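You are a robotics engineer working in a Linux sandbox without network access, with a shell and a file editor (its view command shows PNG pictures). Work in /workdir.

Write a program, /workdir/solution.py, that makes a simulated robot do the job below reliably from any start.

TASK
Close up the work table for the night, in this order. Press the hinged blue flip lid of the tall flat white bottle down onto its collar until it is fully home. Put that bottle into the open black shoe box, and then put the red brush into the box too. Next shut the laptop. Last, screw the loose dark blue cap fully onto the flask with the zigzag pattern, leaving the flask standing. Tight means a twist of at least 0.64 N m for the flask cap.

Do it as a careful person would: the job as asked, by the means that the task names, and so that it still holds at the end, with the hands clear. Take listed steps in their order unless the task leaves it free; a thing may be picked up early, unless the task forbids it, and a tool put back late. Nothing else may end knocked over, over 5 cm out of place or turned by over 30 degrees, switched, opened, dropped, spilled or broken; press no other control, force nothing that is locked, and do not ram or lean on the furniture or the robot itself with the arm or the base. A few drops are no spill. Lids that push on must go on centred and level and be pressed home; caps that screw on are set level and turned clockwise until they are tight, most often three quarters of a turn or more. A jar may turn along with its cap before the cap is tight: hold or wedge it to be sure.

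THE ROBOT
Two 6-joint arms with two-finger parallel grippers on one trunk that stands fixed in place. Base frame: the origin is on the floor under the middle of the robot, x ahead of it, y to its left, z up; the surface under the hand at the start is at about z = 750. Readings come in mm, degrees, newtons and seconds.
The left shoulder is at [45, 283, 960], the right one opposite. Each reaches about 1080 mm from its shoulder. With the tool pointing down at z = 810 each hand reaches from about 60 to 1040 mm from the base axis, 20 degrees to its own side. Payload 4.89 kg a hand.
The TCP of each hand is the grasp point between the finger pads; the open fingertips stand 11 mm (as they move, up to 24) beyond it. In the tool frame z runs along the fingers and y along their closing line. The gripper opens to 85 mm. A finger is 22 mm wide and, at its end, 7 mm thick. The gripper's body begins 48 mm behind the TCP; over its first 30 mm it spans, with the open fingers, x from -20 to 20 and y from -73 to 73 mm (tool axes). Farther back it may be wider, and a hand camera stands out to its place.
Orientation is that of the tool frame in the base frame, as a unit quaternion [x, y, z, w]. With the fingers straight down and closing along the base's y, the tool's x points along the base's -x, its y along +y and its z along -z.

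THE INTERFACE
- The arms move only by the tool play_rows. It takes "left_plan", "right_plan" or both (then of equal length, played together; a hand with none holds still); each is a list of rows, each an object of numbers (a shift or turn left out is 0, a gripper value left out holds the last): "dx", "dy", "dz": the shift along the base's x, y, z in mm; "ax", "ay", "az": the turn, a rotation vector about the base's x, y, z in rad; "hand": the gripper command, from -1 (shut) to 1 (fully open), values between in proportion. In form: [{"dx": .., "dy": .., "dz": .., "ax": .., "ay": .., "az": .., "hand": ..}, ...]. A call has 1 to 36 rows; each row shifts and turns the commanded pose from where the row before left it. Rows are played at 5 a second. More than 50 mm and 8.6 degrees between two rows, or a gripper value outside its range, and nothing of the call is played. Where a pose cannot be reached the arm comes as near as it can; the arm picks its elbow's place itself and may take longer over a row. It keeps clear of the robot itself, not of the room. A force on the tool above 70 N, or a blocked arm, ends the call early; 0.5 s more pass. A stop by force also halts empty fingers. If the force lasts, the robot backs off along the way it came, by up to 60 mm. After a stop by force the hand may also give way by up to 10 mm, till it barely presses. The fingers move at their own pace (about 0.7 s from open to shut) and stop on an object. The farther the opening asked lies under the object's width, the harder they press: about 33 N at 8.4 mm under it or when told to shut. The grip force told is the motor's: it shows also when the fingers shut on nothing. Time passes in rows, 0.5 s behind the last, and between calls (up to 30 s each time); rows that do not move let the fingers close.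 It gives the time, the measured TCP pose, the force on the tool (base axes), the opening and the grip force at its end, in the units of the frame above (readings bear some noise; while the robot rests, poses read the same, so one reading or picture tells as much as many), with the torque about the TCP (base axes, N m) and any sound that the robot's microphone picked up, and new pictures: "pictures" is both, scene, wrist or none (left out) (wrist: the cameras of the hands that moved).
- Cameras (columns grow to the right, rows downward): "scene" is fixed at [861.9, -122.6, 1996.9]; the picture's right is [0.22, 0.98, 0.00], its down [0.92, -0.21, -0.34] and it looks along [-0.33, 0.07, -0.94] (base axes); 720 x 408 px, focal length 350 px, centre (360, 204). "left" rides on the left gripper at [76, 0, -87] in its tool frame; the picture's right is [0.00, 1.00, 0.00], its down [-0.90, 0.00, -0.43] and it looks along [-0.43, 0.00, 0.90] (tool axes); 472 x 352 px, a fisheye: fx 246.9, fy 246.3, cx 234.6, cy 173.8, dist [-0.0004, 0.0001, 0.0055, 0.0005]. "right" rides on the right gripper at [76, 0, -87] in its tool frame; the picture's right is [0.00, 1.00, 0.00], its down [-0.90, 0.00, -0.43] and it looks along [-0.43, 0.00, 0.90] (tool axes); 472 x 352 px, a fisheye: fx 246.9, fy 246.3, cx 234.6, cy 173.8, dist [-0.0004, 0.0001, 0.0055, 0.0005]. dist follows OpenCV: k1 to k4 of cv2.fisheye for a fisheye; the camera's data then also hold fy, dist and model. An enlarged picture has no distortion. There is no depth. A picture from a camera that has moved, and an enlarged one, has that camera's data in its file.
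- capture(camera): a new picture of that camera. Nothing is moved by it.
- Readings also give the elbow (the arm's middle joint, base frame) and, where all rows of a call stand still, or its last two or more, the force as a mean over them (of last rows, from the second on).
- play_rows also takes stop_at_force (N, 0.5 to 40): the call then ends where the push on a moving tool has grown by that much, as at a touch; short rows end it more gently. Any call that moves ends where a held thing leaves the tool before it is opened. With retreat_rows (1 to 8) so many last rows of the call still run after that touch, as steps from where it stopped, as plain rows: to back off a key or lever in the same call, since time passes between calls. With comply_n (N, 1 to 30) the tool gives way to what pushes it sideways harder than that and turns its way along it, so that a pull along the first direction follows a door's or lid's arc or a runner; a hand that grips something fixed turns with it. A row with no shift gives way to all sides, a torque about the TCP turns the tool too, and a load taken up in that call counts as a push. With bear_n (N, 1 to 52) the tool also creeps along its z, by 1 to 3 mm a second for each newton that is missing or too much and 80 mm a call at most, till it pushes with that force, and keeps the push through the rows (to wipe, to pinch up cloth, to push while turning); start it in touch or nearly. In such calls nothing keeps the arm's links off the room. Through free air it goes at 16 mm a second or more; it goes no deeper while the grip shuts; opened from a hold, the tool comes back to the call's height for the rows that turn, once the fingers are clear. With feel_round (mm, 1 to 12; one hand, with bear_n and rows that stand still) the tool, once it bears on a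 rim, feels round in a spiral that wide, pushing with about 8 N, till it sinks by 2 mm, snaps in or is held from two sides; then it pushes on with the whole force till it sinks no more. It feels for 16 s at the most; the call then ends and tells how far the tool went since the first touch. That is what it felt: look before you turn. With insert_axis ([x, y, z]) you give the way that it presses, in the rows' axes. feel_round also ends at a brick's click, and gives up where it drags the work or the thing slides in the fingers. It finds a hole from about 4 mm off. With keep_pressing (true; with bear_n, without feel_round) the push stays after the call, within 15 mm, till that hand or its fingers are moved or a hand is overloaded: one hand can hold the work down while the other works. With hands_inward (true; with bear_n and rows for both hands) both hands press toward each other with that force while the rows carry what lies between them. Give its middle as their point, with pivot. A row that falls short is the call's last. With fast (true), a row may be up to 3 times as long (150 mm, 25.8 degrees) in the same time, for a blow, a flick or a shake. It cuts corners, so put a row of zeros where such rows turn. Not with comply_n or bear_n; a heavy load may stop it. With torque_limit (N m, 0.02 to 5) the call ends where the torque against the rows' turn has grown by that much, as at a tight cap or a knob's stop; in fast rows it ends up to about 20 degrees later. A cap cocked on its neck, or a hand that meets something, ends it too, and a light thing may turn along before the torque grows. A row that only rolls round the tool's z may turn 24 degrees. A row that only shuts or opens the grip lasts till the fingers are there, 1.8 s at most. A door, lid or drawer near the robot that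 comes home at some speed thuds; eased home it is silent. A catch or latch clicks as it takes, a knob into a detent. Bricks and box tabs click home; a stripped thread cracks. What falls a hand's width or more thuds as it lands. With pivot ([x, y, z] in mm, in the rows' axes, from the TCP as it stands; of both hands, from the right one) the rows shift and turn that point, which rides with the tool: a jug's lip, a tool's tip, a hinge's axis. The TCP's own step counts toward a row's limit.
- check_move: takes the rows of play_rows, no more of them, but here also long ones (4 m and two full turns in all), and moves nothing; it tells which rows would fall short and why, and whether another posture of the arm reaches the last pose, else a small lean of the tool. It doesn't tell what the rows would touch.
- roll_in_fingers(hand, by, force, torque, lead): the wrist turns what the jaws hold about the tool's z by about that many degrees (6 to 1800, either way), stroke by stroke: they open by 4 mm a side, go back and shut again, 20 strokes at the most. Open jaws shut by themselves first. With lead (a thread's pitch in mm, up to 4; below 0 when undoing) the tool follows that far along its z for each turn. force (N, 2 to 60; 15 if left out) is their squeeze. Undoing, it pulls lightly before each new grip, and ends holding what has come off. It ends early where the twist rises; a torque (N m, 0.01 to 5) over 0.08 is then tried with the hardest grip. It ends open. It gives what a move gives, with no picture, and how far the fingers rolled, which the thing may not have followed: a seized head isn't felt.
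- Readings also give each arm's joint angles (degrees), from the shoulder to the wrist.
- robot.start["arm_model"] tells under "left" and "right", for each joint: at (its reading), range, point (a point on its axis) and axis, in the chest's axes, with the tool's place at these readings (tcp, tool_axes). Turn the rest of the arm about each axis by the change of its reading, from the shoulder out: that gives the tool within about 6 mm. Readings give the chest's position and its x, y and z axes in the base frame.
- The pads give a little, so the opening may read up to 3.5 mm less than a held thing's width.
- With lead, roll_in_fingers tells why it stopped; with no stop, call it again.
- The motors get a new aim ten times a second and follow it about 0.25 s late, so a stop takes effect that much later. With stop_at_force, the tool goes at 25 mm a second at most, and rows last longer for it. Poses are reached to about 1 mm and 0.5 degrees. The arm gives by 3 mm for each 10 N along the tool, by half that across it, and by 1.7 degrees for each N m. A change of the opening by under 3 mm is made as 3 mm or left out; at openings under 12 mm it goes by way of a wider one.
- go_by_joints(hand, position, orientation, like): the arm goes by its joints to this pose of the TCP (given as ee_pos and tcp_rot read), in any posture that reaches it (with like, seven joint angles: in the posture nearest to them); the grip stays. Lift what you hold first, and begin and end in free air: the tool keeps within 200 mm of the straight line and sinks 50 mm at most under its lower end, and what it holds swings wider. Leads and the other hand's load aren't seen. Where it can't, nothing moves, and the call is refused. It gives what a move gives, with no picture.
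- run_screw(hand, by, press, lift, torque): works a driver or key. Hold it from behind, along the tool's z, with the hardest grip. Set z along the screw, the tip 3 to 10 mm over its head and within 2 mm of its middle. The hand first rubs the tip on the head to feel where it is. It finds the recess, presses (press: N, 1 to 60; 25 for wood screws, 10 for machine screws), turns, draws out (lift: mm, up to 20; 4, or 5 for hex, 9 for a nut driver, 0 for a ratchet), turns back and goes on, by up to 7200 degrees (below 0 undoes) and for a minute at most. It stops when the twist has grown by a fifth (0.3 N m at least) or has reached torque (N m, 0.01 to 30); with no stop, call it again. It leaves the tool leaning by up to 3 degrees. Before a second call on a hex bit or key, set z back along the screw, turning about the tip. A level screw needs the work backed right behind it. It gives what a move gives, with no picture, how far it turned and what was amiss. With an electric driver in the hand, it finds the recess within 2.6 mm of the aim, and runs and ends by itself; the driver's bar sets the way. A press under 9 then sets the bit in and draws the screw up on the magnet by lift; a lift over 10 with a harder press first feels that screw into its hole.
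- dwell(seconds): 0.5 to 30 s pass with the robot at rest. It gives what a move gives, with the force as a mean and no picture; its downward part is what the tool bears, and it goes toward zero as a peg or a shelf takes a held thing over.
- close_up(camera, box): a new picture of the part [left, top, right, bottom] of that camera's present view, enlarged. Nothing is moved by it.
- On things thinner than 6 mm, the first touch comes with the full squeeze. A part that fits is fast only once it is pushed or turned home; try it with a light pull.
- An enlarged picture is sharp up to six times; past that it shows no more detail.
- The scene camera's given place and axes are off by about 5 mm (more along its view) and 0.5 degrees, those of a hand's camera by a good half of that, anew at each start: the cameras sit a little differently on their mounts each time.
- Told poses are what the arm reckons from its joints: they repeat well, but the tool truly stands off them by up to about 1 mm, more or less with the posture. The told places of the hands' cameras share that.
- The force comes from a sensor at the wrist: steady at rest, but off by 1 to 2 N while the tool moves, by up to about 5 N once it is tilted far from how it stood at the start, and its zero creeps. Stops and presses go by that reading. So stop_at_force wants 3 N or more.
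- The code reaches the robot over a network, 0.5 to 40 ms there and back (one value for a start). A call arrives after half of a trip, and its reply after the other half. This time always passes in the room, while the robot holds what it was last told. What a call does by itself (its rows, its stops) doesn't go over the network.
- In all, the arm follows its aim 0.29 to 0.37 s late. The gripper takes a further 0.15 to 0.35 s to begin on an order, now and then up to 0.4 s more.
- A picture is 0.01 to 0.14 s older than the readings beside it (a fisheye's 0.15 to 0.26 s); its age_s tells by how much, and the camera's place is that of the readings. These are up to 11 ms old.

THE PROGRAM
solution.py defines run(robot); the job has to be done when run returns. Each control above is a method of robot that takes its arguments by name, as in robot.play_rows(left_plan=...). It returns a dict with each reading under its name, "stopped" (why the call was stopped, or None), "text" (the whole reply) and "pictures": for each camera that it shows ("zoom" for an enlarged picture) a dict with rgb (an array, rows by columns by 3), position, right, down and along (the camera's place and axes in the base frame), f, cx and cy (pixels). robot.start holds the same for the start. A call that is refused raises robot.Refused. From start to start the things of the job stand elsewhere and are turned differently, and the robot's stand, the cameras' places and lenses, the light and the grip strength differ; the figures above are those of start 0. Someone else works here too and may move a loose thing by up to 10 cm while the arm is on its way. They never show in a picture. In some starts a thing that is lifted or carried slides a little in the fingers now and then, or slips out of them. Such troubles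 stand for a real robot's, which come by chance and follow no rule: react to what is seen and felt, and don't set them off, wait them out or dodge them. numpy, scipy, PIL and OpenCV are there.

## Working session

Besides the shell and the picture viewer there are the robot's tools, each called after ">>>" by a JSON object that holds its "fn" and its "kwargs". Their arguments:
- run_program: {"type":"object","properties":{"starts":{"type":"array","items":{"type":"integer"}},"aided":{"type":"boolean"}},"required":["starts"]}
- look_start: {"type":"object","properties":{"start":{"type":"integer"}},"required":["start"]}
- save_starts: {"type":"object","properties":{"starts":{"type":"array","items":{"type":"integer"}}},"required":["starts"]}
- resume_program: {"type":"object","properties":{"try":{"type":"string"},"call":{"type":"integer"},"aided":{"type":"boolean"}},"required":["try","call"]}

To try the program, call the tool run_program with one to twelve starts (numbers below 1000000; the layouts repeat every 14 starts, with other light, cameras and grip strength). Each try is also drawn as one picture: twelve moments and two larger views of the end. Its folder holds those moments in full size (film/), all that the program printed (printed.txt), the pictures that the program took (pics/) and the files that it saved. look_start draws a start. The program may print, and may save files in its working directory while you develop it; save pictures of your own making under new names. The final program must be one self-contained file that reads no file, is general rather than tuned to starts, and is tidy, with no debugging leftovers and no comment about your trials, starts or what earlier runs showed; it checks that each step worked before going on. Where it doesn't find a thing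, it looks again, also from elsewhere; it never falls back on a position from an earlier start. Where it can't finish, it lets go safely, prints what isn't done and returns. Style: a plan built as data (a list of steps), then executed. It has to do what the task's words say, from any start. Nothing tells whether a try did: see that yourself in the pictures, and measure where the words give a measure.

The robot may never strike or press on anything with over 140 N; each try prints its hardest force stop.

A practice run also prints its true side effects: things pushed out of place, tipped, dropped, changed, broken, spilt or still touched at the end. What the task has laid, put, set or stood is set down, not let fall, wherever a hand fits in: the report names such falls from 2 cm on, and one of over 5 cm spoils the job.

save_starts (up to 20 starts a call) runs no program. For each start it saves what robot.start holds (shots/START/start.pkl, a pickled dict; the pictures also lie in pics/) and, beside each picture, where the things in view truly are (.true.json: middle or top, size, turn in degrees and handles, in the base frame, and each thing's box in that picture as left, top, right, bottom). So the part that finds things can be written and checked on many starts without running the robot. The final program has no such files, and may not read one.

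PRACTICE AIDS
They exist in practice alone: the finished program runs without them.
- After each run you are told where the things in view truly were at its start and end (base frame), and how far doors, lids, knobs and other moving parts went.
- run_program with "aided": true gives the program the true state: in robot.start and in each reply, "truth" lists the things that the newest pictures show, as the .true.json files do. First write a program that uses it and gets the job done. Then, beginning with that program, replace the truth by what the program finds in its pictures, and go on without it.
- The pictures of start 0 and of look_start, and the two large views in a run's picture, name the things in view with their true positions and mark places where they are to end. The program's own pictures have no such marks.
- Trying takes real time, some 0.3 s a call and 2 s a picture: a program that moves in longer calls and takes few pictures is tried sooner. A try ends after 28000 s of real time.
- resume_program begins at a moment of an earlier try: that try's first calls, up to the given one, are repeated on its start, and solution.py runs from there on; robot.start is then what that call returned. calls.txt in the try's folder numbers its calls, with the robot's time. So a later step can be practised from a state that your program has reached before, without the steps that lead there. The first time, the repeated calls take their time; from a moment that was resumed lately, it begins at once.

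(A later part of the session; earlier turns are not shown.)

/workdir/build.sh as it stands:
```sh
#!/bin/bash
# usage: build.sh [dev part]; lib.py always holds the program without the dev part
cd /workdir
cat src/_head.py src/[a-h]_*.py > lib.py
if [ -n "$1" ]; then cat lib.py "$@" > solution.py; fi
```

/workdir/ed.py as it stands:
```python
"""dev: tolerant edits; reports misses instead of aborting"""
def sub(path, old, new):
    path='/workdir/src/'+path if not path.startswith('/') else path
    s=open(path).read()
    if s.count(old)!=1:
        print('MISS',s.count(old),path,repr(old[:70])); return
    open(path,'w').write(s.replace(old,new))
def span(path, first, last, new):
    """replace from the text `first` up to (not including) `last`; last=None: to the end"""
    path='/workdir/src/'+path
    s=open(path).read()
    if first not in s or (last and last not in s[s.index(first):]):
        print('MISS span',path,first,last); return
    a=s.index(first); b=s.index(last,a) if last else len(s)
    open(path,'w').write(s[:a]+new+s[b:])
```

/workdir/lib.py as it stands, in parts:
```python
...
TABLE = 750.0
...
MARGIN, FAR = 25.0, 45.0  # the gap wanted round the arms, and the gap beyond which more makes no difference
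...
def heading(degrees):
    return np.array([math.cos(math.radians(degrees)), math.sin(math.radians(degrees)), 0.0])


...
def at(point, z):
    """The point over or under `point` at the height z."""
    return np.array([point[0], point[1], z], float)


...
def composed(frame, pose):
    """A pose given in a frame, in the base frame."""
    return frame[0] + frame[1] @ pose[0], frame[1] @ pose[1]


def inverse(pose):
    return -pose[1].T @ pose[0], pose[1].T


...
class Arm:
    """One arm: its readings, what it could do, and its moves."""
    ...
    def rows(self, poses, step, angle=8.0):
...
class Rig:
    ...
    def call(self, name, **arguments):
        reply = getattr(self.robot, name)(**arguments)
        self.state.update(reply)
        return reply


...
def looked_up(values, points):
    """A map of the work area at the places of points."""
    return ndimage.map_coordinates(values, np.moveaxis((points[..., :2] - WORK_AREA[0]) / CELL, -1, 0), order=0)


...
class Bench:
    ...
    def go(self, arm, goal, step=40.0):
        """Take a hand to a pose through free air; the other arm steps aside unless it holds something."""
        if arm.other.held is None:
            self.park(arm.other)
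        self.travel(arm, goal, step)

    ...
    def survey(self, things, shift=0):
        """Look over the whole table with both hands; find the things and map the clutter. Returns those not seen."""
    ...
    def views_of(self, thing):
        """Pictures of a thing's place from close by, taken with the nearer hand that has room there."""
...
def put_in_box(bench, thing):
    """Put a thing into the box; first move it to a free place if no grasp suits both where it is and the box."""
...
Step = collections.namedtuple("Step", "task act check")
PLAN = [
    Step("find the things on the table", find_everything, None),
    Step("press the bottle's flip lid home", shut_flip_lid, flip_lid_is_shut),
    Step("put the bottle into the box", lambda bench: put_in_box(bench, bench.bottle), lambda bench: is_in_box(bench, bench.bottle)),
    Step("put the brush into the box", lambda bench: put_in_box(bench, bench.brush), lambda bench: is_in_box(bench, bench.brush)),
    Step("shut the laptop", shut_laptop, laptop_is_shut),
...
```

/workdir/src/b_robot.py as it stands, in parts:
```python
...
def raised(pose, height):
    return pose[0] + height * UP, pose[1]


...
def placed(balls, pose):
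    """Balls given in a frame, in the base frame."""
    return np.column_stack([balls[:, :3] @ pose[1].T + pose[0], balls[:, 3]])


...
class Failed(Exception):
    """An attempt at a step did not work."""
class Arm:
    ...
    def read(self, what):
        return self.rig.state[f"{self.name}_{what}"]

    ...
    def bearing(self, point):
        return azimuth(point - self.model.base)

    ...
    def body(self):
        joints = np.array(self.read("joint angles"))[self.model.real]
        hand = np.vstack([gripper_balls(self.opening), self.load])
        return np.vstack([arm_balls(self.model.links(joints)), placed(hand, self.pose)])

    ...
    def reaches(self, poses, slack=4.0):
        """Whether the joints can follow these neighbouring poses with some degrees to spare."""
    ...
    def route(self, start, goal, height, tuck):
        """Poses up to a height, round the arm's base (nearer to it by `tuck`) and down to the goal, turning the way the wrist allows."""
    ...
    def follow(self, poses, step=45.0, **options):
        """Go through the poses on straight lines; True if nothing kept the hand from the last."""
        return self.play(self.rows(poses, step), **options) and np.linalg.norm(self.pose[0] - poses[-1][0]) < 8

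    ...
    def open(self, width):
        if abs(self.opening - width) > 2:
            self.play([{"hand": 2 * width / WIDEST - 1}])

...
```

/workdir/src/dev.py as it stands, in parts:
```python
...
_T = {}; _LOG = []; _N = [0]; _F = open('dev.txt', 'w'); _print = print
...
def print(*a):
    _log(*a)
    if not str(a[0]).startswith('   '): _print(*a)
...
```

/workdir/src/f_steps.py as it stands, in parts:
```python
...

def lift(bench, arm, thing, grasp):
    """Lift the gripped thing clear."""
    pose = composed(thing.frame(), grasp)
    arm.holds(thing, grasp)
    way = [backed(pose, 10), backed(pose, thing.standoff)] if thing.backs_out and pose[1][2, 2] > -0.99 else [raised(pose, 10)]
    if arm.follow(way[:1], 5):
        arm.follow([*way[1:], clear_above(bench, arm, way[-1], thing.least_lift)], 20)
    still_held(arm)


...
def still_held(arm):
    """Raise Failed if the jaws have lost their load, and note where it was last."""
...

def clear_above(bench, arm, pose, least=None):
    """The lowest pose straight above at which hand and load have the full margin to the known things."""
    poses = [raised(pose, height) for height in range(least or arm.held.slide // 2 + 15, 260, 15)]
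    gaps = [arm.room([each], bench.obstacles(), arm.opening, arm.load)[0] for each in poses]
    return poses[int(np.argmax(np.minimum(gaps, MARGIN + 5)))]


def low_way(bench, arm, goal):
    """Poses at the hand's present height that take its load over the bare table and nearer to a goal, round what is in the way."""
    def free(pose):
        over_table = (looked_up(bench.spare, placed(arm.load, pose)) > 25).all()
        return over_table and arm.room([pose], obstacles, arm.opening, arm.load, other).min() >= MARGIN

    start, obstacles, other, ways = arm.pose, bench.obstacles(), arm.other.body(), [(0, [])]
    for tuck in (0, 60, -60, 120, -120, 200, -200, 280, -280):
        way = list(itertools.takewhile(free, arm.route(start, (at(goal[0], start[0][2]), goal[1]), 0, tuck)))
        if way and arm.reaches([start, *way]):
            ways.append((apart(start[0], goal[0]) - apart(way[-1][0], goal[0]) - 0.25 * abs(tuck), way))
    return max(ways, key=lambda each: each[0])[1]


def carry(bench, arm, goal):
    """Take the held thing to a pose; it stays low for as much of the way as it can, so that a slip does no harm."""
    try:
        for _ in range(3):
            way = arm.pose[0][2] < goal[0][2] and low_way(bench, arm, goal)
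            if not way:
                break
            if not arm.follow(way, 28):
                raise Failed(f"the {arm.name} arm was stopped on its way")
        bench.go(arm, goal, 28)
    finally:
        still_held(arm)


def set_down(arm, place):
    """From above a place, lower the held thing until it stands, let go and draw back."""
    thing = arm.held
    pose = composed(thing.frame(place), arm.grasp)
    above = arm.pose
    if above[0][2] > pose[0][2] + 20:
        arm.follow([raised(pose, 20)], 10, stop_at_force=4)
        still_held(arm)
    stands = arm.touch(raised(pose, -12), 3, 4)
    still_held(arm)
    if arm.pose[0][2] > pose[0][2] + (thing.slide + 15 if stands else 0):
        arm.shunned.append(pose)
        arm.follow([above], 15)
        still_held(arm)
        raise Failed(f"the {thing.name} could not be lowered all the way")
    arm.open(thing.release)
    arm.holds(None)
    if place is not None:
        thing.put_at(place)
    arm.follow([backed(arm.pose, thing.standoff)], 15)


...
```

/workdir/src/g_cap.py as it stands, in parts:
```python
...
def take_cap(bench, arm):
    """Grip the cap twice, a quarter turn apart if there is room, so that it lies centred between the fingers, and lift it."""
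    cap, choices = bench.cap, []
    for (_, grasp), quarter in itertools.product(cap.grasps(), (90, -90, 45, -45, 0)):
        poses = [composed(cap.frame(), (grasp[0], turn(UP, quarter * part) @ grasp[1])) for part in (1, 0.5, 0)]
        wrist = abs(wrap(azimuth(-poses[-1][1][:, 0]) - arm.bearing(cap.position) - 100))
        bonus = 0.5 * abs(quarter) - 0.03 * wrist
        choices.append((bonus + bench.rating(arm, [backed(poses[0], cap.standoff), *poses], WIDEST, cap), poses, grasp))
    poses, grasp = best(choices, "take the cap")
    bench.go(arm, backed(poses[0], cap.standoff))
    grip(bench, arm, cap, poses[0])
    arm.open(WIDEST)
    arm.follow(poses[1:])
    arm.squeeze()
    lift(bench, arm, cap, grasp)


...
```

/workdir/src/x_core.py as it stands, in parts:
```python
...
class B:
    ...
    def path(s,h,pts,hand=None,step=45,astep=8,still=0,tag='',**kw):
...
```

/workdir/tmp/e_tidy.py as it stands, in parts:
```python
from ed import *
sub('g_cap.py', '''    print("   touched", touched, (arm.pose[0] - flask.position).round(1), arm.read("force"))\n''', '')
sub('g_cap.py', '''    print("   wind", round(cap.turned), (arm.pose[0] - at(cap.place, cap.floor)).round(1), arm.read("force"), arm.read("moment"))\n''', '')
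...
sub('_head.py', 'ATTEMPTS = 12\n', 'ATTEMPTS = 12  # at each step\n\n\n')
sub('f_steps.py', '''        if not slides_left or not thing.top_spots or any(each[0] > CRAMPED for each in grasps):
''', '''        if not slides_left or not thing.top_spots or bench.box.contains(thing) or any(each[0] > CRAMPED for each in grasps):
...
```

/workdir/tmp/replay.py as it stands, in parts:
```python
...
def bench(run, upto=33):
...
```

```bash
cd /workdir; cat > tmp/e.py <<'EOF'
from ed import *
span('f_steps.py', 'def low_way(', 'def set_down(', '''def low_way(bench, arm, goal):
    """Poses at the hand's present height that take its load over the bare table toward a goal, swerving round what is in the way."""
    def room(pose):
        return arm.room([pose], obstacles, arm.opening, arm.load, other).min()

    start, obstacles, other = arm.pose, bench.obstacles(), arm.other.body()
    direct = [start, *arm.route(start, (at(goal[0], start[0][2]), goal[1]), 0, 0)]
    ways, ends = {(0, 0): [start]}, [(0, 0)]  # by how many poses they get along the direct way, and how far aside of it they end
    for along, aside in ends:
        way = ways[along, aside]
        wanted = min(max(room(way[-1]), 0) + 8, MARGIN)
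        for end in ((along + 1, aside), (along + 1, aside - 25), (along + 1, aside + 25), (along, aside - 25), (along, aside + 25)):
            if end not in ways and end[0] < len(direct) and abs(end[1]) <= 175:
                position, rot = direct[end[0]]
                pose = position + end[1] * heading(arm.bearing(position)), rot
                if (looked_up(bench.spare, placed(arm.load, pose)) > 25).all() and arm.reaches([way[-1], pose]) and room(pose) >= wanted:
                    ways[end] = [*way, pose]
                    ends.append(end)
    return ways[max(ends, key=lambda end: 40 * end[0] - 0.7 * abs(end[1]) - 4 * len(ways[end]))][1:]


def carry(bench, arm, goal):
    """Take the held thing to a pose; it stays low for as much of the way as it can, so that a slip does no harm."""
    try:
        way = low_way(bench, arm, goal) if arm.pose[0][2] < goal[0][2] else []
        if not arm.follow([*way, clear_above(bench, arm, (way or [arm.pose])[-1], 0)], 24):
            raise Failed(f"the {arm.name} arm was stopped on its way")
        bench.go(arm, goal, 28)
    finally:
        still_held(arm)


''')
sub('f_steps.py', '''        arm.follow([*way[1:], clear_above(bench, arm, way[-1], thing.least_lift)], 20)''', '''        arm.follow([*way[1:], raised(way[-1], thing.least_lift)], 20)''')
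sub('f_steps.py', '''def lift(bench, arm, thing, grasp):
    """Lift the gripped thing clear."""''', '''def lift(arm, thing, grasp):
    """Lift the gripped thing off the table."""''')
sub('f_steps.py', 'lift(bench, arm, thing, grasp)', 'lift(arm, thing, grasp)')
sub('g_cap.py', 'lift(bench, arm, cap, grasp)', 'lift(arm, cap, grasp)')
sub('f_steps.py', 'def clear_above(bench, arm, pose, least=None):', 'def clear_above(bench, arm, pose, least=25):')
sub('f_steps.py', 'range(least or arm.held.slide // 2 + 15, 260, 15)', 'range(least, 260, 15)')
EOF
python3 -c "import sys; sys.path.insert(0,'.'); exec(open('tmp/e.py').read())"; ./build.sh; python3 tmp/paths.py
```

```text
0: high out 14 in 25 max 222 inl 0 ok  []
2: high out 12 in 20 max 225 inl 150 ok  []
1: high out 14 in 24 max 225 inl 0 ok  []
3: high out 12 in 21 max 225 inl 132 ok  []
4: high out 12 in 31 max 225 inl 0 ok  []
5: high out 15 in 24 max 222 inl 0 ok  []
6: high out 19 in 32 max 222 inl 6 ok  []
7: high out 12 in 29 max 225 inl 0 ok  []
8: high out 16 in 30 max 212 inl 0 ok  []
10: high out 40 in 35 max 312 inl 0 ok  []
9: high out 14 in 25 max 222 inl 90 ok  []
11: high out 18 in 21 max 222 inl 90 ok  []
12: high out 13 in 25 max 225 inl 0 ok  []
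13: high out 16 in 29 max 222 inl 0 ok  []
```

View /workdir/tmp/paths.png

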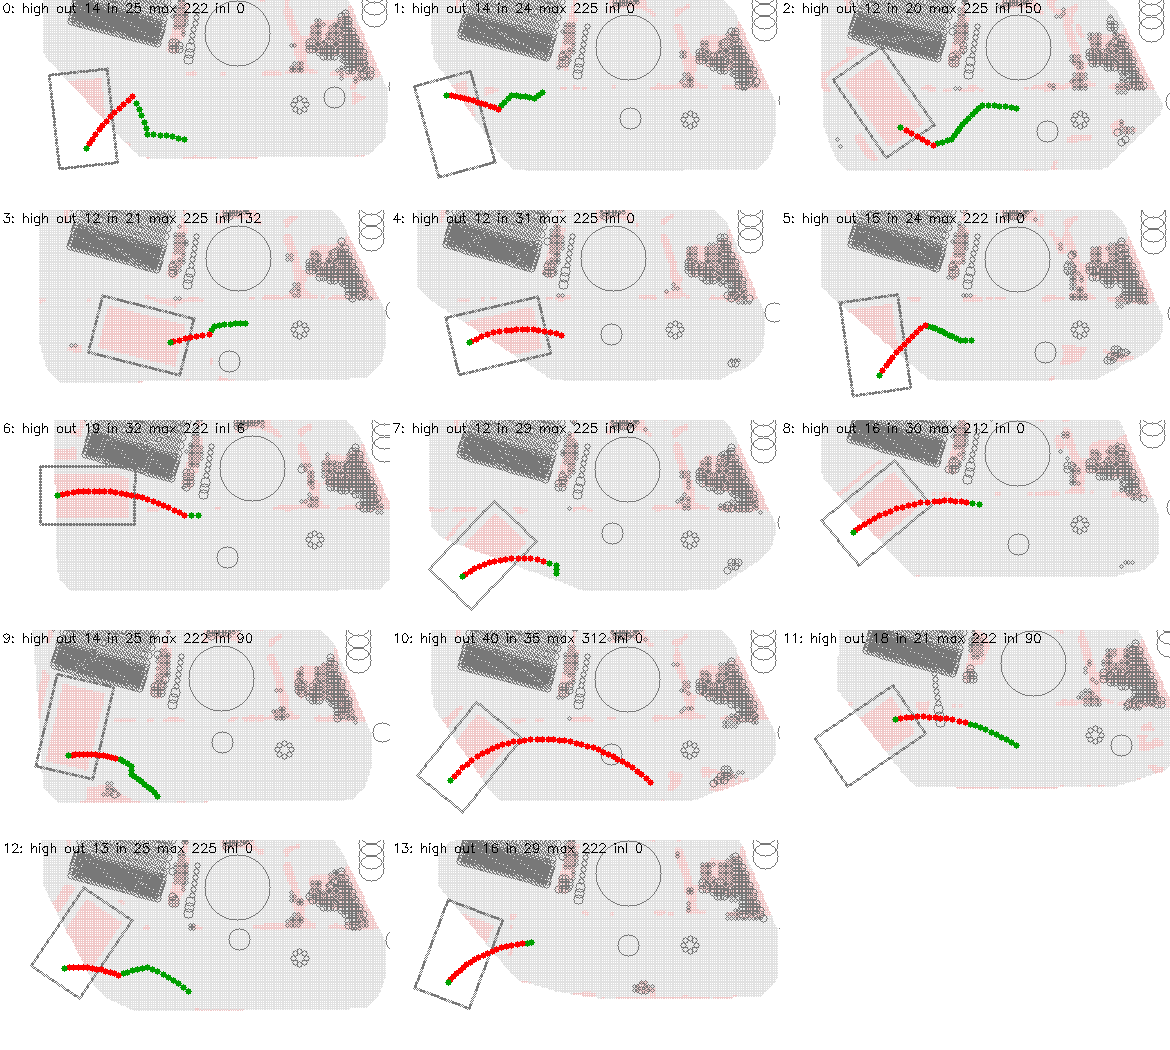

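```bash
cd /workdir; cat > tmp/e.py <<'EOF'
from ed import *
old=open('tmp/v046.py').read()
def part(a,b): return old[old.index(a):old.index(b)]
span('f_steps.py', 'def lift(', 'def set_down(', part('def lift(', 'def set_down('))
sub('g_cap.py', 'lift(arm, cap, grasp)', 'lift(bench, arm, cap, grasp)')
sub('f_steps.py', 'def clear_above(bench, arm, pose, least=None):', 'def clear_above(bench, arm, pose, least=30):')
sub('f_steps.py', 'range(least or arm.held.slide // 2 + 15, 260, 15)', 'range(least, 260, 15)')
EOF
python3 -c "import sys; sys.path.insert(0,'.'); exec(open('tmp/e.py').read())"; ./build.sh; diff tmp/v046.py lib.py; python3 tmp/paths.py | sort -n | cut -c1-40
cat > tmp/x_drop.py <<'EOF'

# ---- dev: drop the bottle at a chosen share of its high way
_play = Arm.play; _D = dict(left=None, done=False)
def _dropping(self, rows, **o):
    if self.held is None or self.held.name != 'bottle' or _D['done'] or 'dz' not in rows[0]: return _play(self, rows, **o)
    if _D['left'] is None: _D['left'] = DROP_ROWS[int(self.rig.robot.start['left_ee_pos'][0] * 10) % len(DROP_ROWS)]
    z = composed(self.pose, inverse(self.grasp))[0][2] - TABLE
    for k, r in enumerate(rows):
        z += r['dz']
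        if z > 45: _D['left'] -= 1
        if _D['left'] <= 0:
            _D['done'] = True
            _play(self, rows[:k + 1], **o); _play(self, [{'hand': 2 * 49 / 85 - 1}] * 4); _play(self, [{'hand': -1}])
            self.rig.call('dwell', seconds=2)
            t = _T['cream cleaner']; l = _T['cream cleaner flip lid']
            print(f"  DROP from {composed(self.pose, inverse(self.grasp))[0].round()} -> {t['centre']} lid {l['centre']} tilt {t.get('tilt')} yaw {t['yaw']} box {_T['shoe box']['centre']} {_T['shoe box']['yaw']}")
            return False
    return _play(self, rows, **o)
Arm.play = _dropping
DROP_ROWS = (3, 6, 9, 12, 15, 18, 22, 26)
EOF
cat > tmp/x_survey.py <<'EOF'
def _only(bench):
    try: put_in_box(bench, bench.bottle)
    except Failed as e: print(' ', e)
    bench.survey([bench.box])
    class Spot(Thing):
        distance = 280; level = TABLE + 60
    s = Spot(); s.place = np.array(_T['cream cleaner']['centre'][:2], float)
    print('  views', len(bench.views_of(s)))
PLAN[2:] = [Step('drop', _only, None)]
EOF
./build.sh src/dev.py tmp/x_drop.py tmp/x_survey.py
```

```text
258c258
<             self.load = placed(np.vstack([thing.balls(), thing.balls() - [0, 0, thing.slide / 2, 0]]), inverse(grasp))
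---
>             self.load = placed(np.vstack([thing.balls(), thing.balls() - [0, 0, 0.7 * thing.slide, 0]]), inverse(grasp))
819c819
<     opening, widths, standoff, slide = WIDEST, (30, 52), 115, 56
---
>     opening, widths, standoff, slide = WIDEST, (30, 52), 115, 90
1329c1329
< def clear_above(bench, arm, pose, least=None):
---
> def clear_above(bench, arm, pose, least=30):
1331c1331
<     poses = [raised(pose, height) for height in range(least or arm.held.slide // 2 + 15, 260, 15)]
---
>     poses = [raised(pose, height) for height in range(least, 260, 15)]
1357,1358c1357,1358
<     if above[0][2] > pose[0][2] + thing.slide:
<         arm.follow([raised(pose, thing.slide)], 10, stop_at_force=4)
---
>     if above[0][2] > pose[0][2] + 20:
>         arm.follow([raised(pose, 20)], 10, stop_at_force=4)
0: high out 13 in 23 max 222 inl 0 ok  [
1: high out 24 in 23 max 222 inl 0 ok  [
2: high out 17 in 21 max 222 inl 150 ok 
3: high out 14 in 20 max 222 inl 132 ok 
4: high out 13 in 31 max 230 inl 0 ok  [
5: high out 15 in 22 max 222 inl 0 ok  [
6: high out 24 in 29 max 212 inl 6 ok  [
7: high out 17 in 27 max 222 inl 0 ok  [
8: high out 17 in 30 max 222 inl 0 ok  [
9: high out 18 in 23 max 222 inl 90 ok  
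10: high out 40 in 35 max 312 inl 0 ok  
11: high out 18 in 20 max 222 inl 90 ok 
12: high out 16 in 25 max 222 inl 0 ok  
13: high out 16 in 28 max 222 inl 0 ok  
```

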